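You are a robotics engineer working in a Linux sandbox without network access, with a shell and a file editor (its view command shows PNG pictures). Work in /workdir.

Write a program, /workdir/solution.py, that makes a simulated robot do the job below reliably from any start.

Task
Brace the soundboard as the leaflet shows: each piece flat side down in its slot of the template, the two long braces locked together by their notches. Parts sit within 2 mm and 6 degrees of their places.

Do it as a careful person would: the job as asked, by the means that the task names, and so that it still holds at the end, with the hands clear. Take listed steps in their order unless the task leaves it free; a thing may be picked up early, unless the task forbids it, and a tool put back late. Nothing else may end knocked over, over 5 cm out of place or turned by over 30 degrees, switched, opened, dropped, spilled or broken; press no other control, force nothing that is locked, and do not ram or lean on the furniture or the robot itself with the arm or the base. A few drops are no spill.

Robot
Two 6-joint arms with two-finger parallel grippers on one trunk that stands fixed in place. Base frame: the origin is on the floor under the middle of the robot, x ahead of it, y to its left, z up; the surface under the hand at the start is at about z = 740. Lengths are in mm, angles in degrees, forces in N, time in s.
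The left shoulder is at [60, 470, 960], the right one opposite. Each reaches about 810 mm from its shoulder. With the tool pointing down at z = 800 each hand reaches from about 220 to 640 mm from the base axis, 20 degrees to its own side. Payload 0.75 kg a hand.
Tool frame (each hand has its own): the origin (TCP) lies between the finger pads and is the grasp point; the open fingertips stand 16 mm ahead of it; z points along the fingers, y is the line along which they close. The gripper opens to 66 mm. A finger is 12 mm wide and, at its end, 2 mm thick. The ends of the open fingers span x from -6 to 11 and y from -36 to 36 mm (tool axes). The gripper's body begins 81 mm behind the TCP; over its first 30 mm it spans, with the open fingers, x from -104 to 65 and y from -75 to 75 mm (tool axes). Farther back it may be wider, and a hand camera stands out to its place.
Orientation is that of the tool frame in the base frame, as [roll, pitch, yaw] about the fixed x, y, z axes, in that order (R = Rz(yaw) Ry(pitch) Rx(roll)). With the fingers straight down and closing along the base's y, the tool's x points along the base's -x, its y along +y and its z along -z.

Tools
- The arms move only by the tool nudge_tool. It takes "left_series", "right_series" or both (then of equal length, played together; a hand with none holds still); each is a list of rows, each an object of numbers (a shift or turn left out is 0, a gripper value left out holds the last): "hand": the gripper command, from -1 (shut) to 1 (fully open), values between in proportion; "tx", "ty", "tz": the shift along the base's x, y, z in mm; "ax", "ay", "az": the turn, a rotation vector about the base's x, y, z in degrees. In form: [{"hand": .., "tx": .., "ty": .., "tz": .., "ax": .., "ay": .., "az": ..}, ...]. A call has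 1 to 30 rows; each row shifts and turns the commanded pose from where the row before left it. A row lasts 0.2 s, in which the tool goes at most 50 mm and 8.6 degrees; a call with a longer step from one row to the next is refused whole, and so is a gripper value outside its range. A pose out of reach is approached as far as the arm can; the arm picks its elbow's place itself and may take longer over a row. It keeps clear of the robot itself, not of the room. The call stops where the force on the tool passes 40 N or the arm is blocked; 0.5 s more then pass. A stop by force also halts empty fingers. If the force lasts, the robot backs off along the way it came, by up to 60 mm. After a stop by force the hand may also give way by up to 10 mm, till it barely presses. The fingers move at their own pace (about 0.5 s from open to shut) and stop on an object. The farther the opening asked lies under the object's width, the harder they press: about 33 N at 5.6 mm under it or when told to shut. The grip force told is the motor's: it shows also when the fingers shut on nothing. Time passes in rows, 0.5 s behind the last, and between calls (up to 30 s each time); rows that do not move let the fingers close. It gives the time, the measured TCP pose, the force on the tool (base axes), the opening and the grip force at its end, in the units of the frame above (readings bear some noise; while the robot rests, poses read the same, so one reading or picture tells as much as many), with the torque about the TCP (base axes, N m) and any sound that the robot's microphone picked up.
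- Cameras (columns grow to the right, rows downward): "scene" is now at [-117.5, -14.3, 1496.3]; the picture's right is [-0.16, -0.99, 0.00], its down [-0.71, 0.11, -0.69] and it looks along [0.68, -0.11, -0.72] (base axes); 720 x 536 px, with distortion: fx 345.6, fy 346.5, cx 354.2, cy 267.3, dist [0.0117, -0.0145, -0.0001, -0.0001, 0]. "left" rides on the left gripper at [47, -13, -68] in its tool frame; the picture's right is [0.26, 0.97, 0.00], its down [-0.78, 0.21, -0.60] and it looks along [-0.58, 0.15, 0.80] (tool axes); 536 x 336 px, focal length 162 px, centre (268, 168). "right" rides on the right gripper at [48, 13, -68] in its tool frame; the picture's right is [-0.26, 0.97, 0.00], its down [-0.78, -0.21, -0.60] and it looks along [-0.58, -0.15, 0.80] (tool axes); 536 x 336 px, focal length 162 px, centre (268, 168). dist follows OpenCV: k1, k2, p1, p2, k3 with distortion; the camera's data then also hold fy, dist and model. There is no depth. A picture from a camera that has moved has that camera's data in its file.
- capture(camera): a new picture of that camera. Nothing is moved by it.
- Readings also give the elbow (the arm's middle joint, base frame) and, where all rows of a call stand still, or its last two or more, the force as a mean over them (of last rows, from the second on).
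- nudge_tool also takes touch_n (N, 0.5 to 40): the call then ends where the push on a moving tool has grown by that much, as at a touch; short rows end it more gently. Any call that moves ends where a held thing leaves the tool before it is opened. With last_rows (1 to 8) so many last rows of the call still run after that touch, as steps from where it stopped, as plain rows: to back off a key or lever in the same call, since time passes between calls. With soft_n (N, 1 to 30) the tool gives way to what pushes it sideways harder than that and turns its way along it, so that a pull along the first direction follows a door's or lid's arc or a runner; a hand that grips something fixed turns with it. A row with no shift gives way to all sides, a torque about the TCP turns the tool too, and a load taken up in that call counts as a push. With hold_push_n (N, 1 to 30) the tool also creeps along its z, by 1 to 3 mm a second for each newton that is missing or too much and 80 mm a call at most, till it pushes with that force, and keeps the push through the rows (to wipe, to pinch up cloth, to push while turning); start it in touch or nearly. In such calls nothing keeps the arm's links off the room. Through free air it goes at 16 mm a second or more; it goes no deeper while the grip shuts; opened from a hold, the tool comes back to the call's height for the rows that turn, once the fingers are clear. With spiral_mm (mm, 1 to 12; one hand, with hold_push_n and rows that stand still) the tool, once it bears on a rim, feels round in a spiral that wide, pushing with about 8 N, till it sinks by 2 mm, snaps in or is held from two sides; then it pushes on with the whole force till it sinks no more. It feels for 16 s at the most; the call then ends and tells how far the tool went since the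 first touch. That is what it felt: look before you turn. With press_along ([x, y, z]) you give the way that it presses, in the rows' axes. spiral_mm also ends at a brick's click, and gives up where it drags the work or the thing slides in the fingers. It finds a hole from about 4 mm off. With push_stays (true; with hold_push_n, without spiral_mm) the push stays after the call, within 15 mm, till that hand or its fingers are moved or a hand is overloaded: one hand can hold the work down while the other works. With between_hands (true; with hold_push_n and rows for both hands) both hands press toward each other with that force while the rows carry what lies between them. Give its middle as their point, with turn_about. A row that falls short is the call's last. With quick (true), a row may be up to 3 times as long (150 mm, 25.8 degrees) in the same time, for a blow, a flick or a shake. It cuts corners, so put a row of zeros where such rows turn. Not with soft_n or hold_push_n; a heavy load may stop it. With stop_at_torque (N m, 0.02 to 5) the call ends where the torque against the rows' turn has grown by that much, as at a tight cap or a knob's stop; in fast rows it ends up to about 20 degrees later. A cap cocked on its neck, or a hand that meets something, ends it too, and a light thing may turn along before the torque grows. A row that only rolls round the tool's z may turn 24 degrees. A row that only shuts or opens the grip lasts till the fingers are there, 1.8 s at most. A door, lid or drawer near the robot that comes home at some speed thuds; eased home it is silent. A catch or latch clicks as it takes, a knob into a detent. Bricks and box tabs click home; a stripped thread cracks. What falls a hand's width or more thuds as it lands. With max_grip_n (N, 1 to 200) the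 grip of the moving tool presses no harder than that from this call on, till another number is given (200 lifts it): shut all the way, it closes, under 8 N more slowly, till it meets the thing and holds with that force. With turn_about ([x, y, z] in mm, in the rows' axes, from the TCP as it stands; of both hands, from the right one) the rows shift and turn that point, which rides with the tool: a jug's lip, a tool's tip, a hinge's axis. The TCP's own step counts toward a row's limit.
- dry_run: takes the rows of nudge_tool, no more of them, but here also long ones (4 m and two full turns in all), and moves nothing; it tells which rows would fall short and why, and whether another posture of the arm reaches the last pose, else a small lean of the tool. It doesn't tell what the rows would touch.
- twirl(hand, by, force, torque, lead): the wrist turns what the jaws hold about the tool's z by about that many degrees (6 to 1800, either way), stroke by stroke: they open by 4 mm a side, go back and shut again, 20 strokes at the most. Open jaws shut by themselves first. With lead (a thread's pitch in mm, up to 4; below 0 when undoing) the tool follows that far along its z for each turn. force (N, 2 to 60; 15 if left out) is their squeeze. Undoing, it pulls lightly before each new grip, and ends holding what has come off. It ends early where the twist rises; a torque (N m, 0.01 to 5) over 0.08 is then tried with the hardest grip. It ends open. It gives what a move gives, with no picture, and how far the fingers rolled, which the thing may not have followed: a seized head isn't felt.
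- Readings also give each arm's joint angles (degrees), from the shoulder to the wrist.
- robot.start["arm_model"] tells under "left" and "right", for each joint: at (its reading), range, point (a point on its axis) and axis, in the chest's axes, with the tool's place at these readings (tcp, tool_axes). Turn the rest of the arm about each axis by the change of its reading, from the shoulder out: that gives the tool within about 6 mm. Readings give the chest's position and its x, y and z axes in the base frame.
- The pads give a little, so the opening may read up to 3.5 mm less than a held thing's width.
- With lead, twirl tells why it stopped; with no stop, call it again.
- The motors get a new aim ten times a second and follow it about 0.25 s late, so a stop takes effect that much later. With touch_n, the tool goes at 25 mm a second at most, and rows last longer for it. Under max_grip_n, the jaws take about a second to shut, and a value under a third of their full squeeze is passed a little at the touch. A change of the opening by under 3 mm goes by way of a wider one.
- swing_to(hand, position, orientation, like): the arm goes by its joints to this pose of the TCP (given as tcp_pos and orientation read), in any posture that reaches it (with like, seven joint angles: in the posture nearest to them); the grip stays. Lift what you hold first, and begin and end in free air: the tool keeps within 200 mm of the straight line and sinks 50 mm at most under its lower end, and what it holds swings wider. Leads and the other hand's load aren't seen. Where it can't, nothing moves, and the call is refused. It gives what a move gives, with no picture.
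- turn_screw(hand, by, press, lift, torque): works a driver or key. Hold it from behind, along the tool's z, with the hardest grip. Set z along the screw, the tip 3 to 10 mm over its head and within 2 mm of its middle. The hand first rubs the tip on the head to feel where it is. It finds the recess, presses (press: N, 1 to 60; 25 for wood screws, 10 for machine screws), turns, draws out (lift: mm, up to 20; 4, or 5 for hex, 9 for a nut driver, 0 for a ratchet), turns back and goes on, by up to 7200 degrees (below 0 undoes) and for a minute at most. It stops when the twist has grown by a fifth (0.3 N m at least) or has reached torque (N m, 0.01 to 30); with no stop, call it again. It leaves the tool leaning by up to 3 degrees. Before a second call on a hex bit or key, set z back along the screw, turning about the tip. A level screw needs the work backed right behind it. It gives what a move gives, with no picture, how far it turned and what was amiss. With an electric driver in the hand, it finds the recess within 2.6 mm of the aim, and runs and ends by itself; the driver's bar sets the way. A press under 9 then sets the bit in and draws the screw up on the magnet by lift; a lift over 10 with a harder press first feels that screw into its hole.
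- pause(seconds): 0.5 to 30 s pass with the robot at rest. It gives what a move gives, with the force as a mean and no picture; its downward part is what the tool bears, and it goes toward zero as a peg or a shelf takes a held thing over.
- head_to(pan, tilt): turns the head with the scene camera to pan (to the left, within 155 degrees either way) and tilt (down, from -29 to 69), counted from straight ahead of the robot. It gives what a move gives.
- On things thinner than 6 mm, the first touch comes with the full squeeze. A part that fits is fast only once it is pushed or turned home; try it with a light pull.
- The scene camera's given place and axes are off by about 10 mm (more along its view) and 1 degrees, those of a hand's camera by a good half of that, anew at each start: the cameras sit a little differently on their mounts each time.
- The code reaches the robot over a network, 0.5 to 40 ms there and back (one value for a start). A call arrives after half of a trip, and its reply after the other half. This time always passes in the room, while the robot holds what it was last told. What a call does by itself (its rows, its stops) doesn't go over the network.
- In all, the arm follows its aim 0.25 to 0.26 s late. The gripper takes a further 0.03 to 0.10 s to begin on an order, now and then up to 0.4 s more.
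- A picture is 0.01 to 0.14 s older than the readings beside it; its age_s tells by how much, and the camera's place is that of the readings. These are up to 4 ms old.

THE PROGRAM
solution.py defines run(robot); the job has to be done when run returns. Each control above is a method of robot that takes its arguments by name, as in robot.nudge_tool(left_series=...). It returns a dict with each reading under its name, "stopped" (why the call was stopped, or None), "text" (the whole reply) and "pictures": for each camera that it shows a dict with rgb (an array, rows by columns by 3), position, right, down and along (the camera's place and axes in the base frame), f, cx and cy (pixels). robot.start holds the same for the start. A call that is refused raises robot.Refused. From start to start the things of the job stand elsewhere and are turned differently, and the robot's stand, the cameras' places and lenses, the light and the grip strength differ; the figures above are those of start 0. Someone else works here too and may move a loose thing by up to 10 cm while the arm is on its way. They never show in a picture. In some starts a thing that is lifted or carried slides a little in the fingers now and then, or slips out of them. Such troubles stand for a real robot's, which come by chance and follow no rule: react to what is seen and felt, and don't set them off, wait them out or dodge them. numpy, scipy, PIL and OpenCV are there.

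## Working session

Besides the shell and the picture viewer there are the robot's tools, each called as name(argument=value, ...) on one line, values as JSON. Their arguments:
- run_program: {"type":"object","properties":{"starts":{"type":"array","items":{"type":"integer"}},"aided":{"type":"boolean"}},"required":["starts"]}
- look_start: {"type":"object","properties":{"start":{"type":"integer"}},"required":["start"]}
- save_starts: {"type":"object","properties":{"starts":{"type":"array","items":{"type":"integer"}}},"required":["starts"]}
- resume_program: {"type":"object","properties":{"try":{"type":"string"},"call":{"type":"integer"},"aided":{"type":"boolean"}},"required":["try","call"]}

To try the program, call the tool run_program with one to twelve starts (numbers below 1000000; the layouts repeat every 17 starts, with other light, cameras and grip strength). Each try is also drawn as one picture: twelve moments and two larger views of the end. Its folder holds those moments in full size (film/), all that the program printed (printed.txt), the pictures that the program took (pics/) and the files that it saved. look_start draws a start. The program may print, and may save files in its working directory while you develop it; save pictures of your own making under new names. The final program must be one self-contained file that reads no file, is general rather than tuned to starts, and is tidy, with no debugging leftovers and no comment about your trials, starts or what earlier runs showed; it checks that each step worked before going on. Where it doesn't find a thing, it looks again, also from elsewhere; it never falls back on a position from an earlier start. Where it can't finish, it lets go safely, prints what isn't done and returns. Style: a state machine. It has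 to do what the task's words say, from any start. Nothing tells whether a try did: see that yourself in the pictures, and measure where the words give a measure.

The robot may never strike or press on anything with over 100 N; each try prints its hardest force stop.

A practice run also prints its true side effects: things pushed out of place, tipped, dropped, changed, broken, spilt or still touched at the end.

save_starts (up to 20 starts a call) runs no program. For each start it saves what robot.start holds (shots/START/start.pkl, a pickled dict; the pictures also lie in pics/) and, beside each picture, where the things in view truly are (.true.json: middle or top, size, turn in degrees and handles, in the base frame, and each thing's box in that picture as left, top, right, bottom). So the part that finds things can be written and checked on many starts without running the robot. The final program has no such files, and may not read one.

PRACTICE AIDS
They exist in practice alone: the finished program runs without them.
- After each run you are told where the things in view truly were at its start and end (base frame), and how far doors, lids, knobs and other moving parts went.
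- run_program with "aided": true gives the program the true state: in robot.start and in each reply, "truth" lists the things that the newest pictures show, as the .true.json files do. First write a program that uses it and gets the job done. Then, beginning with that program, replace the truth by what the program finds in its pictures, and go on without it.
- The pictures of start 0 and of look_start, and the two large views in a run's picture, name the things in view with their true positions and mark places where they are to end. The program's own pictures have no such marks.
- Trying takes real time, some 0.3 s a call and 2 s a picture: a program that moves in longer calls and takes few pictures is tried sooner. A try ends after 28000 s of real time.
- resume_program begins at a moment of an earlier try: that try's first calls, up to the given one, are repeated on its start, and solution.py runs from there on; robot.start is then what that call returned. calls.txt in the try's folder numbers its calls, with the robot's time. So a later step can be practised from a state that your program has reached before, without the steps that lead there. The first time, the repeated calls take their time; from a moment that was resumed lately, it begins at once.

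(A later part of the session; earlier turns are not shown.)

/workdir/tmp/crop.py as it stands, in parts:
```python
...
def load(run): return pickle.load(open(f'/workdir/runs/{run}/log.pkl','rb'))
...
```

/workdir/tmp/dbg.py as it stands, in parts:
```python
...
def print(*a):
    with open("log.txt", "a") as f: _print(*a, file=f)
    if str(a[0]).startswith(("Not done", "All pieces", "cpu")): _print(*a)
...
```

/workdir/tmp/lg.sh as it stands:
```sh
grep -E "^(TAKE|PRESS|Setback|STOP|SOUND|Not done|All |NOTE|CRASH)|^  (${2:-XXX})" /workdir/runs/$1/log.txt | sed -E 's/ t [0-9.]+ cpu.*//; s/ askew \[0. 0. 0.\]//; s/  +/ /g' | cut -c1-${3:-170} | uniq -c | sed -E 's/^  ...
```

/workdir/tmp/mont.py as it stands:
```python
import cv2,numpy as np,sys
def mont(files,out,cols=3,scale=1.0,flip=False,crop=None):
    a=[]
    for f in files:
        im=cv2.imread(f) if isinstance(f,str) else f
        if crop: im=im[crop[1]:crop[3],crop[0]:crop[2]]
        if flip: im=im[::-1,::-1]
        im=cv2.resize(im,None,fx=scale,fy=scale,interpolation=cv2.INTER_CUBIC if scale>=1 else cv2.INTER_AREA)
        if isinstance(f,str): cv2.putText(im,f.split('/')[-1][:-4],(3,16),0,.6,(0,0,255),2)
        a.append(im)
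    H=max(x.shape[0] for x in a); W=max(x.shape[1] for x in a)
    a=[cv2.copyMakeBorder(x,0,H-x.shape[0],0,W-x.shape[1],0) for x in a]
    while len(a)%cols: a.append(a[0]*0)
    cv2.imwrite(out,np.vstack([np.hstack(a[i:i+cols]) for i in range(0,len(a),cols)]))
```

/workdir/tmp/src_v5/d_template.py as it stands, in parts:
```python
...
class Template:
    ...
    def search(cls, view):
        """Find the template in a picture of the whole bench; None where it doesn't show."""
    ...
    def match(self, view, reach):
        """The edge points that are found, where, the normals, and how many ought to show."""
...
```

```bash
cd /workdir && grep -B3 -A3 "^STOP" runs/020_start131/log.txt | sed -E 's/  +/ /g; s/sd \[[^]]*\]//; s/ t [0-9.]+ cpu.*//' | cut -c1-170; echo; grep -B2 -A3 "^STOP" runs/020_start122/log.txt | sed -E 's/  +/ /g; s/sd \[[^]]*\]//; s/ t [0-9.]+ cpu.*//' | cut -c1-150; sed -n '770,779p;1140,1146p' runs/020_start122/calls.txt | tr '\n' ';'; cat tmp/c2.py | head -30
```

```text
TAKE finger brace [ 718.2 -272.1 739.9] yaw 121 tilt 0 right along 0 heading 180 pitch 28 open 25 askew [-23. 2. -5.] -> near upper finger brace lean 0.0 call 605
 fit094 finger brace [-0.05 0.29 -0.11 0.49 0.07 -0.28]  hits [39, 58] [39, 58] share 1.00 strain 1 [0, 0]
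 grasp [-1.09 0.09 -0.47 0.09 -0.22 0.32] F [14.2 5.3 -3.6] open 25.1 call 617
STOP 618 nudge_tool stopped in row 1 (right hand): the force on the tool passed its limit at 40 N (the readings are from after the stop); the commanded pose is now the me
Setback: the fingers missed the finger brace
 fit095 finger brace [ 0.72 -4.78 -0.06 0.33 0.04 13.91]  hits [39] [39] share 1.00 strain 15 [0]
TAKE finger brace [ 721.7 -269.2 739.7] yaw 135 tilt 1 right along 0 heading 180 pitch 28 open 31 askew [-23. 3. -22.] -> near upper finger brace lean 0.0 call 627
 fit096 finger brace [-0.43 -0.61 -0.18 0.19 0.01 0.12]  hits [39, 56] [39, 58] share 0.98 strain 1 [0, 0]
 grasp [-0.58 0.02 0.27 -0.09 0.1 0.36] F [13.5 5.1 -4.9] open 30.9 call 636
STOP 637 nudge_tool stopped in row 1 (right hand): the force on the tool passed its limit at 40 N (the readings are from after the stop); the commanded pose is now the me
Setback: the fingers missed the finger brace
 fit097 finger brace [ 2.59 -1.38 0.16 -0.07 0.14 29.46]  hits [58] [58] share 1.00 strain 56 [0]
TAKE finger brace [ 721.5 -266.2 739.6] yaw 165 tilt 1 right along 0 heading 180 pitch 35 open 20 askew [-8. 0. 6.] -> near upper finger brace lean 0.0 call 644

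 fit165 finger brace [-0.18 0.81 2.49 12.01 -0.34 -0.17]  hits [14, 24, 24] [58, 58, 54] share 0.36 strain 3 [0, 0, 1]
 fit166 finger brace [ -3.55 -11.54 4. 14.77 -4.61 1.75]  hits [18, 29, 23] [39, 58, 44] share 0.50 strain 16 [0, 0, 1]
STOP 777 nudge_tool stopped in row 30 (right hand): the force on the tool passed its limit at 40 N (the readings are from after the stop); the command
Setback: the right arm stopped in row 30 (right hand): the force on the tool passed its limit at 40 N (the readings are from after the stop); the comm
 fit167 finger brace [ 0.34 -4.71 -1.75 -25.12 4.08 -1.86]  hits [32, 22, 8] [58, 58, 58] share 0.36 strain 15 [1, 1, 1]
 fit168 finger brace [ 2.56 -2.2 -3.65 7.01 4.49 -2.67]  hits [11, 14, 14] [37, 37, 37] share 0.35 strain 4 [1, 1, 1]
--
 fit263 finger brace [-1.05 0.02 0.69 1.04 -0.53 0.26]  hits [1, 1, 2] [42, 42, 19] share 0.04 strain 0 [1, 1, 1]
 fit264 finger brace [ 1. 0. 0.02 -0. 0.12 0.06]  hits [0, 1, 0] [41, 42, 39] share 0.01 strain 0 [1, 1, 1]
STOP 1145 nudge_tool stopped in row 4 (right hand): the force on the tool passed its limit at 40 N (the readings are from after the stop); the command
Setback: the right arm stopped in row 4 (right hand): the force on the tool passed its limit at 40 N (the readings are from after the stop); the comma
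 fit265 finger brace [ -0.5 -4.74 2.79 -50.13 0.67 -1.22]  hits [42, 26, 40] [58, 58, 58] share 0.62 strain 43 [1, 1, 0]
 fit266 finger brace [-10.45 -6.17 1.98 -46.76 0.11 5.13]  hits [40, 18, 38] [58, 58, 58] share 0.55 strain 47 [1, 1, 0]
770 2215.9 s nudge_tool;771 2215.9 s capture;772 2220.2 s nudge_tool;773 2220.3 s capture;774 2227.6 s nudge_tool;775 2233.1 s nudge_tool;776 2233.2 s capture;777 2242.2 s nudge_tool;778 2243.0 s swing_to;779 2244.1 s nudge_tool;1140 3442.8 s nudge_tool;1141 3449.3 s nudge_tool;1142 3450.3 s nudge_tool;1143 3450.3 s capture;1144 3457.4 s nudge_tool;1145 3458.7 s nudge_tool;1146 3459.5 s swing_to;import sys,cv2,numpy as np
from mont import mont
# usage: c2.py RUN:n RUN:n ... -> stack the fit pictures
ims=[]
for a in sys.argv[1:]:
    r,n=a.split(':'); im=cv2.imread(f'../runs/{r}/fit{int(n):03d}.jpg')
    ims+= [cv2.resize(im[:,i:i+660],(440,280),interpolation=cv2.INTER_AREA) for i in range(0,im.shape[1],660)][-3:]
    while len(ims)%3: ims.append(np.zeros((280,440,3),np.uint8))
mont(ims,'v.png',cols=3)
```

View /workdir/runs/020_start122/film.png

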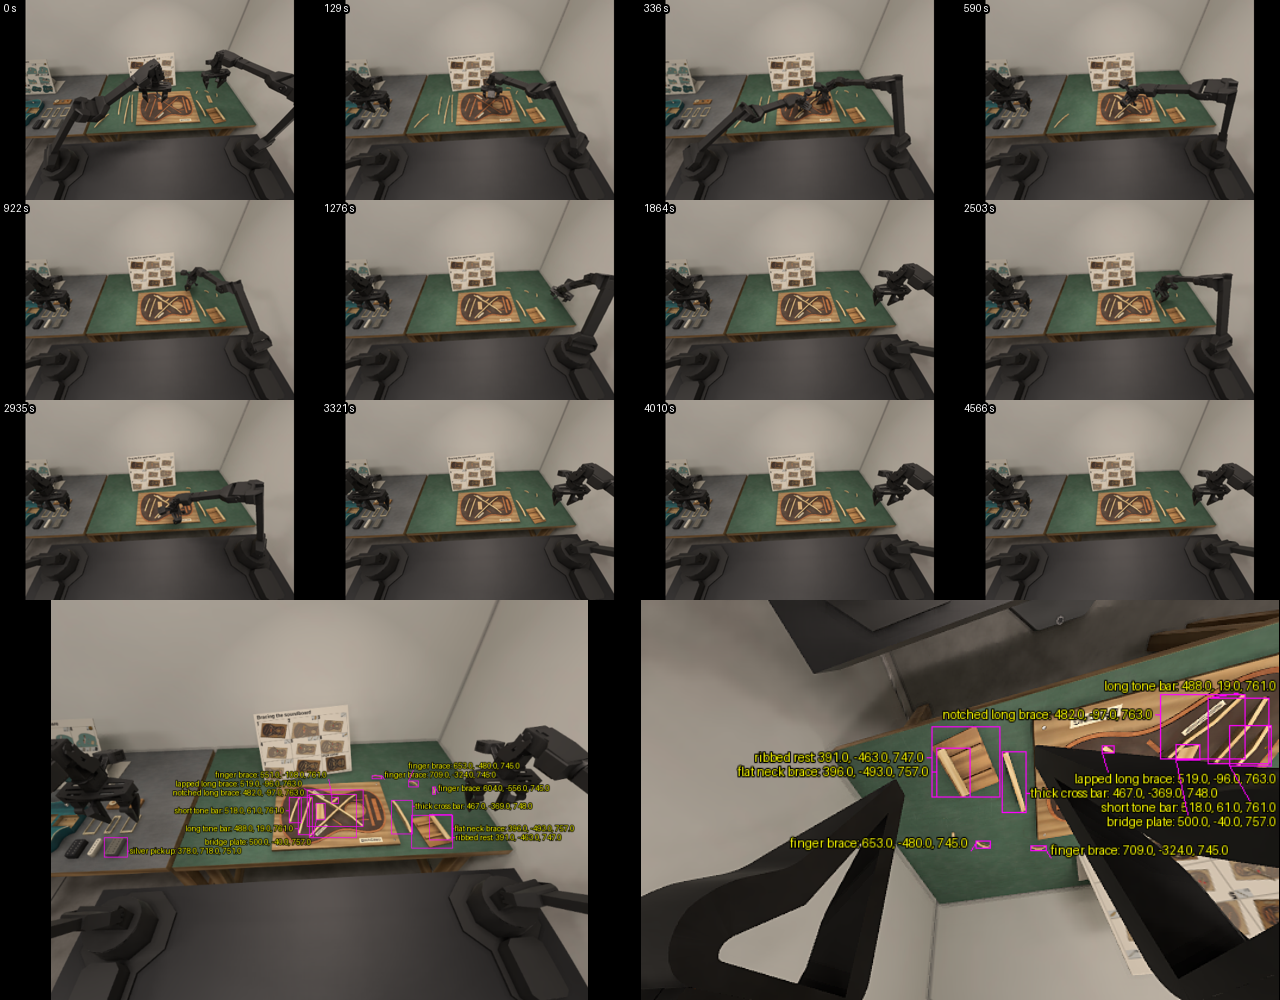

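```bash
cd /workdir && python - <<'E'
import glob,json,re
calls=[l.split() for l in open('runs/020_start122/calls.txt') if l[0].isdigit()]
caps=[int(c[0]) for c in calls if c[-1]=='capture']
js=sorted(glob.glob('runs/020_start122/pics/*.json'),key=lambda f:int(re.search(r'/(\d+)_',f)[1]))
js=[j for j in js if not '/000_' in j]
print(len(caps),len(js))
for c,j in zip(caps,js):
    if 765<c<790 or 1132<c<1156:
        d=json.load(open(j)); print(c,j.split('/')[-1],d['position'],d['along'],d['down'])
E
```

```text
497 497
766 472_right.json [351.8, -268.2, 886.8] [-0.2233, -0.4911, -0.8421] [-0.353, -0.7645, 0.5394]
771 862_left.json [579.3, 135.5, 835.9] [0.8384, -0.3536, -0.4149] [0.4487, 0.0157, 0.8935]
773 920_right.json [354.6, -206.2, 837.4] [-0.2898, -0.832, -0.4731] [-0.2665, -0.4046, 0.8748]
776 008_left.json [273.4, -34.2, 917.8] [0.6446, -0.5868, -0.4899] [0.4425, -0.2361, 0.8652]
783 744_left.json [504.3, 130.9, 849.0] [0.1037, -0.912, -0.3969] [0.2319, -0.3658, 0.9013]
785 1083_right.json [353.1, -204.7, 838.4] [-0.2888, -0.8312, -0.4751] [-0.265, -0.4074, 0.8739]
787 122_left.json [414.3, 170.8, 832.2] [0.8505, 0.2525, -0.4614] [0.3878, 0.2915, 0.8744]
789 1124_right.json [266.9, -602.7, 823.7] [0.3876, 0.6768, -0.6257] [0.335, 0.529, 0.7797]
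1133 538_left.json [528.1, 421.8, 851.7] [0.3649, 0.6735, -0.6429] [0.2019, 0.6168, 0.7608]
1136 864_left.json [591.1, 199.9, 871.2] [0.6292, -0.6681, -0.3972] [0.4019, -0.1579, 0.902]
1139 601_right.json [327.5, -237.9, 840.3] [0.1292, 0.9137, -0.3854] [0.1756, 0.3615, 0.9157]
1143 963_right.json [271.3, -584.6, 873.9] [0.3592, 0.5225, -0.7733] [0.3702, 0.6807, 0.632]
1151 717_scene.json [-117.3, -3.6, 1495.1] [0.68, -0.0279, -0.7327] [-0.7321, 0.03, -0.6806]
1154 642_left.json [609.8, 301.0, 942.1] [0.3297, -0.7264, -0.603] [0.3398, -0.5046, 0.7936]
```

```bash
cd /workdir && cat > tmp/pic.py <<'E'
import glob,json,re,os,sys
# usage: pic.py RUN from to
run=sys.argv[1]
calls=[l.split() for l in open(f'/workdir/runs/{run}/calls.txt') if l[0].isdigit()]
caps=[int(c[0]) for c in calls if c[-1]=='capture']
js=sorted(glob.glob(f'/workdir/runs/{run}/pics/*.json'),key=lambda f:int(os.path.basename(f).split('_')[0]))
js=[j for j in js if not '/000_' in j]
for c,j in zip(caps,js):
    if int(sys.argv[2])<=c<=int(sys.argv[3]):
        d=json.load(open(j)); print(c,j.split('/')[-1],d['position'],d['along'],d['down'])
E
python tmp/pic.py 020_start122 766 787; python tmp/pic.py 020_start122 1136 1154; ls runs/020_start122/pics | grep -E "^(8[0-2]|11[89]|12[0-2])[0-9]_.*png" | tr '\n' ' '
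```

```text
766 822_left.json [330.2, 71.0, 879.9] [0.0208, 0.5754, -0.8176] [0.0578, 0.8158, 0.5755]
771 827_right.json [396.9, -344.2, 834.2] [-0.285, -0.8313, -0.4771] [-0.2856, -0.4016, 0.8701]
773 829_right.json [395.1, -410.0, 880.8] [-0.2092, -0.5061, -0.8366] [-0.3713, -0.7505, 0.5468]
776 832_right.json [385.0, -502.0, 874.7] [0.1768, 0.6152, -0.7683] [0.1423, 0.7564, 0.6385]
783 839_scene.json [-117.3, -3.6, 1495.1] [0.68, -0.0279, -0.7327] [-0.7321, 0.03, -0.6806]
785 841_right.json [518.1, -158.0, 895.2] [0.2457, 0.6123, -0.7515] [0.3214, 0.6799, 0.6591]
787 843_right.json [557.5, -219.3, 858.4] [-0.0461, 0.9353, -0.3508] [0.1035, 0.3537, 0.9296]
1136 1199_right.json [395.8, -188.2, 899.6] [0.6049, -0.034, -0.7955] [0.7797, -0.1774, 0.6005]
1139 1202_right.json [436.0, -62.5, 832.0] [-0.137, -0.8848, -0.4454] [-0.1887, -0.4182, 0.8886]
1143 1206_right.json [622.2, -363.9, 858.0] [0.5333, 0.6298, -0.5648] [0.4442, 0.3596, 0.8205]
1151 1214_scene.json [-117.2, -3.6, 1495.1] [0.68, -0.0279, -0.7327] [-0.7321, 0.03, -0.6806]
1154 1217_right.json [562.6, -231.2, 838.1] [-0.0483, 0.9442, -0.3258] [0.108, 0.3292, 0.9381]
1182_left.png 1184_left.png 1186_left.png 1188_left.png 1190_left.png 1192_left.png 1196_right.png 1199_right.png 1202_right.png 1206_right.png 1214_scene.png 1217_right.png 1219_right.png 1221_right.png 1223_right.png 1225_right.png 1227_right.png 1229_right.png 801_right.png 803_right.png 806_right.png 809_left.png 811_left.png 813_left.png 815_left.png 817_left.png 822_left.png 827_right.png 829_right.png 
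```

```bash
cd /workdir && python - <<'E'
import re,glob
for f in sorted(glob.glob('runs/019_start*/log.txt')):
    s=f.split('start')[1].split('/')[0]; row={}
    for l in open(f):
        m=re.match(r'  (seen|eased|opened|flat)\s+\[([^\]]*)\] F \[([^\]]*)\]',l)
        if m:
            v=[float(x) for x in m[2].split()]; row[m[1]]=v
            if m[1]=='opened' and abs(v[3])>20 and 'seen' in row:
                sg=1 if v[3]>0 else -1
                print(s,int(v[3]),' '.join('%s(%.1f,%.1f)'%(k[:2],sg*row[k][1],row[k][2]) for k in('flat','seen','eased','opened')))
E
```

```text
100 29 fl(1.1,0.5) se(1.2,0.7) ea(1.7,0.8) op(2.7,1.4)
100 29 fl(0.4,0.8) se(1.2,0.8) ea(1.3,0.7) op(0.8,0.8)
14 -29 fl(1.3,1.8) se(1.1,1.4) ea(1.4,1.2) op(3.0,3.0)
14 -30 fl(1.6,2.1) se(1.1,1.7) ea(1.6,1.5) op(2.9,3.5)
14 -30 fl(1.3,3.3) se(1.4,3.0) ea(2.1,2.6) op(2.3,3.2)
15 -30 fl(1.3,1.9) se(0.8,1.6) ea(1.6,1.5) op(1.8,1.0)
15 -28 fl(0.7,0.1) se(1.7,0.6) ea(1.9,0.6) op(2.8,1.7)
15 -26 fl(2.1,1.8) se(0.6,2.1) ea(0.8,1.9) op(2.9,3.4)
31 -28 fl(0.7,-0.4) se(1.6,0.1) ea(1.8,0.1) op(3.0,2.7)
31 -26 fl(1.4,0.6) se(0.9,0.7) ea(1.4,0.6) op(4.1,3.4)
32 -28 fl(0.6,0.5) se(1.2,0.6) ea(1.6,0.4) op(1.6,0.4)
32 -26 fl(1.2,0.2) se(1.2,0.6) ea(1.3,0.5) op(3.2,1.4)
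48 -29 fl(0.9,1.0) se(1.6,0.7) ea(2.0,0.4) op(4.6,3.7)
48 -29 fl(1.2,0.1) se(1.5,0.5) ea(2.5,0.4) op(4.5,3.5)
49 -26 fl(0.9,2.4) se(1.1,1.4) ea(1.6,1.3) op(3.9,3.5)
49 26 fl(1.0,2.2) se(2.3,1.7) ea(2.9,1.9) op(7.8,4.7)
49 25 fl(0.7,0.9) se(0.7,1.4) ea(0.7,1.4) op(1.6,1.6)
65 -29 fl(0.5,-0.4) se(1.3,0.5) ea(2.5,0.2) op(5.0,3.9)
66 -26 fl(-0.6,1.9) se(0.8,0.6) ea(1.1,0.5) op(1.9,1.3)
66 -25 fl(0.8,0.6) se(1.6,1.0) ea(1.4,1.2) op(3.0,3.5)
82 -29 fl(0.9,-0.5) se(1.3,0.6) ea(1.5,0.6) op(3.4,4.1)
82 -25 fl(1.2,0.3) se(1.4,0.4) ea(1.6,0.1) op(4.2,3.2)
83 -30 fl(1.0,1.7) se(1.1,1.4) ea(1.7,1.3) op(4.2,4.3)
83 -30 fl(1.7,1.9) se(1.2,1.6) ea(1.7,1.7) op(3.7,4.3)
83 -29 fl(0.8,1.1) se(1.0,1.0) ea(1.3,0.8) op(2.1,1.9)
99 -28 fl(0.3,0.6) se(1.1,1.0) ea(1.9,0.9) op(3.9,4.2)
99 -26 fl(1.3,0.0) se(1.3,0.5) ea(1.2,0.4) op(3.6,3.0)
```

```bash
cd /workdir && python - <<'E'
import re,glob,numpy as np
G=[];H=[]
for f in sorted(glob.glob('runs/018_start*/log.txt')+glob.glob('runs/020_start*/log.txt')):
    s=f.split('/')[1]; t=None
    for l in open(f):
        if l.startswith('TAKE'): t=l
        m=re.match(r'  grasp\s+\[([^\]]*)\]',l)
        if m and t:
            v=np.array([float(x) for x in m[1].split()]); G.append(v[:3])
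            if abs(v[2])>1.8 or np.hypot(*v[:2])>2.5: print(s,v[:3],re.sub(r'\s+',' ',t)[5:95])
G=np.array(G); print(len(G),G.mean(0).round(2),G.std(0).round(2))
E
```

```text
018_start36 [-2.81  1.66 -1.58] bridge plate [482.8 -50.6 756.6] yaw -1 tilt 6 right along 30 heading 0 pitch 41 open 40 a
018_start39 [-2.37  1.29 -2.1 ] finger brace [ 700.9 -410. 739.7] yaw 130 tilt 0 right along 0 heading 180 pitch 28 open 2
018_start39 [-2.57 -0.08 -2.73] finger brace [ 702.3 -410.4 739.3] yaw 150 tilt 1 right along 0 heading 180 pitch 20 open 
018_start44 [-0.99  0.08 -1.99] bridge plate [ 391.7 -361.1 751.7] yaw 145 tilt 47 right along 0 heading 180 pitch 20 open
018_start49 [-1.17  1.81 -4.62] bridge plate [ 574.4 -374.3 740.6] yaw 104 tilt 0 right along 10 heading 180 pitch 20 open
018_start49 [-1.44 -1.13 -4.23] bridge plate [ 574.5 -374.3 740.7] yaw 104 tilt 0 right along -10 heading 0 pitch 20 open 
018_start49 [ 0.8 -0.9  3.7] finger brace [ 633.2 -436.1 740.1] yaw 107 tilt 0 right along 0 heading 180 pitch 10 open 
020_start119 [ 2.03 -1.46  3.58] finger brace [ 659. -395.3 740.3] yaw 130 tilt 0 right along 0 heading 180 pitch 20 open 2
020_start121 [-0.26 -3.26 -1.59] finger brace [ 562.2 -118.4 757. ] yaw 134 tilt 42 right along 0 heading 0 pitch 10 open 2
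020_start123 [-1.87 -0.31 -1.82] lapped long brace [307.8 38.9 740.5] yaw -89 tilt 1 right along -20 heading 180 pitch 10 o
020_start125 [2.27 1.38 0.47] notched long brace [524. 295.7 740.4] yaw 1 tilt 0 left along -20 heading 0 pitch 20 open 
020_start125 [2.33 1.   1.62] long tone bar [521. 382.4 740. ] yaw 1 tilt 0 left along 0 heading 0 pitch 10 open 21 aske
020_start125 [-0.84 -3.44 -2.32] finger brace [604.9 -98.4 756.4] yaw 90 tilt 34 right along 0 heading 0 pitch 10 open 20 a
020_start127 [-0.25 -2.06 -2.05] finger brace [ 589.9 -114.6 756.5] yaw 90 tilt 39 right along 0 heading 0 pitch 10 open 20
020_start128 [2.53 0.34 1.59] lapped long brace [310.4 8.3 740.4] yaw -90 tilt 0 right along 0 heading 180 pitch 10 open
020_start129 [-5.24 -3.8  -9.66] bridge plate [ 468. -455. 738.8] yaw 61 tilt 1 right along 20 heading 0 pitch 20 open 45 a
020_start129 [ 0.95  0.71 -2.98] bridge plate [ 414.7 -372.9 749.7] yaw 153 tilt 38 right along 0 heading 180 pitch 20 open
020_start129 [ 0.5  -2.83 -2.83] finger brace [ 560.3 -102.8 756.9] yaw 136 tilt 45 right along 0 heading 0 pitch 10 open 2
020_start129 [-1.93  1.59 -6.75] finger brace [ 557.5 -112.9 758.6] yaw 135 tilt 9 right along 0 heading 180 pitch 20 open 
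020_start131 [-1.95 -2.22 -1.32] finger brace [601.4 -94.3 756.7] yaw 90 tilt 39 right along 0 heading 0 pitch 10 open 20 a
020_start131 [-0.69 -2.12 -1.98] finger brace [601.5 -94. 756.6] yaw 90 tilt 40 right along 0 heading 0 pitch 10 open 20 as
020_start134 [-2.4   0.29 -2.06] lapped long brace [348.9 58. 740. ] yaw -91 tilt 0 right along 0 heading 180 pitch 28 open
020_start134 [ 0.25  2.92 -2.01] finger brace [599. -55.2 756.1] yaw -45 tilt 32 right along 0 heading 0 pitch 10 open 20 a
309 [-0.05 -0.06 -0.17] [0.78 0.71 1.08]
```

```bash
cd /workdir && head -24 runs/020_start129/log.txt | sed -E 's/  +/ /g; s/sd \[[^]]*\]//; s/ t [0-9.]+ cpu.*//' | cut -c1-170; cd tmp; python c2.py 020_start129:1 020_start129:2 020_start129:5
```

```text
 fit001 bridge plate [ 1.1 0.63 0.73 -1.28 -1.04 -0.09]  hits [47, 50, 58] [109, 108, 109] share 0.48 strain 2 [0, 0, 0]
 fit002 bridge plate [ 1.47 0.44 0.67 0.39 -1.6 0.5 ]  hits [45, 52, 58] [109, 108, 109] share 0.48 strain 2 [0, 0, 0]
 fit003 bridge plate [ 1. -0.21 2.76 1.05 -0.89 0.25]  hits [52, 62, 70] [116, 116, 116] share 0.53 strain 28 [0, 0, 0]
 fit004 bridge plate [ 0.37 -1.59 1.88 -8.12 -1.76 -1.17]  hits [44, 17, 63] [110, 109, 110] share 0.38 strain 18 [0, 0, 0]
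Setback: the bridge plate isn't where it should be
 fit005 bridge plate [ 1.16 0.16 1.04 -2.21 0.37 -0.55]  hits [0, 0, 113] [0, 0, 116] share 0.97 strain 0 [0, 0, 0]
 fit006 bridge plate [ 2.52 1.69 0.24 0.13 1.11 -0.44]  hits [54, 56, 56] [66, 88, 61] share 0.77 strain 29 [0, 0, 0]
 fit007 bridge plate [ 1.38 1.06 -0.51 0.86 -1.64 -2.08]  hits [53, 18, 36] [79, 116, 90] share 0.38 strain 13 [0, 0, 0]
 fit008 bridge plate [ 0.48 0.9 -0.27 -5.08 -1.05 1.39]  hits [0, 44, 0] [0, 104, 0] share 0.42 strain 1 [0, 0, 0]
TAKE bridge plate [ 468. -455. 738.8] yaw 61 tilt 1 right along 20 heading 0 pitch 20 open 45 askew [0. 0. 0.] -> bridge plate lean 0 call 65
 fit009 bridge plate [-1.38 1.08 2.82 0.05 0.51 -0.14]  hits [53, 50, 54, 50] [64, 88, 59, 88] share 0.69 strain 4 [0, 0, 0, 0]
 grasp [-5.24 -3.8 -9.66 0.57 -0.47 0.07] F [-15.5 -2.9 28.4] open 46.6 call 76
Setback: something keeps the fingers off the bridge plate
 fit010 bridge plate [ 1.74 -1.96 -3.68 -1.41 2.85 -2.09]  hits [38, 61, 57] [94, 90, 91] share 0.57 strain 3 [0, 0, 0]
 fit011 bridge plate [ 0.31 0.28 0.64 0.09 -2.01 1.01]  hits [37, 62, 52] [116, 116, 116] share 0.43 strain 5 [0, 0, 0]
 fit012 bridge plate [ 1.08 3.57 -5.91 11.91 -1.58 3.32]  hits [41, 66, 71] [103, 98, 101] share 0.59 strain 10 [0, 0, 0]
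 fit013 bridge plate [ 2.44 -1.12 4.8 1.37 -2.03 -0.81]  hits [55, 24, 63] [116, 106, 116] share 0.42 strain 5 [0, 0, 0]
Setback: the bridge plate isn't where it should be
 fit014 bridge plate [-0.43 0.04 -0.02 0.72 -0.07 0.22]  hits [114, 0, 114] [116, 0, 116] share 0.98 strain 1 [1, 0, 1]
 fit015 bridge plate [-0.41 0.16 0.02 0.61 -0.1 0.2 ]  hits [114, 0, 114] [116, 0, 116] share 0.98 strain 1 [1, 0, 1]
 fit016 bridge plate [-1.58 0.35 0.32 3.23 -0.36 -4.02]  hits [114, 0, 113] [116, 0, 116] share 0.98 strain 2 [1, 0, 1]
 fit017 bridge plate [ 2.19 -0.19 0.4 11.39 -0.76 2.9 ]  hits [75, 36, 36] [116, 111, 116] share 0.43 strain 7 [1, 0, 1]
TAKE bridge plate [ 414.7 -372.9 749.7] yaw 153 tilt 38 right along 0 heading 180 pitch 20 open 45 askew [-16. 0. 6.] -> [409. -37. 758.] lean 0 call 106
 fit018 bridge plate [ 0.01 -0.02 -0.01 -0.12 -0.06 0.1 ]  hits [113, 0, 114, 115] [116, 0, 116, 116] share 0.98 strain 2 [1, 0, 1, 0]
```

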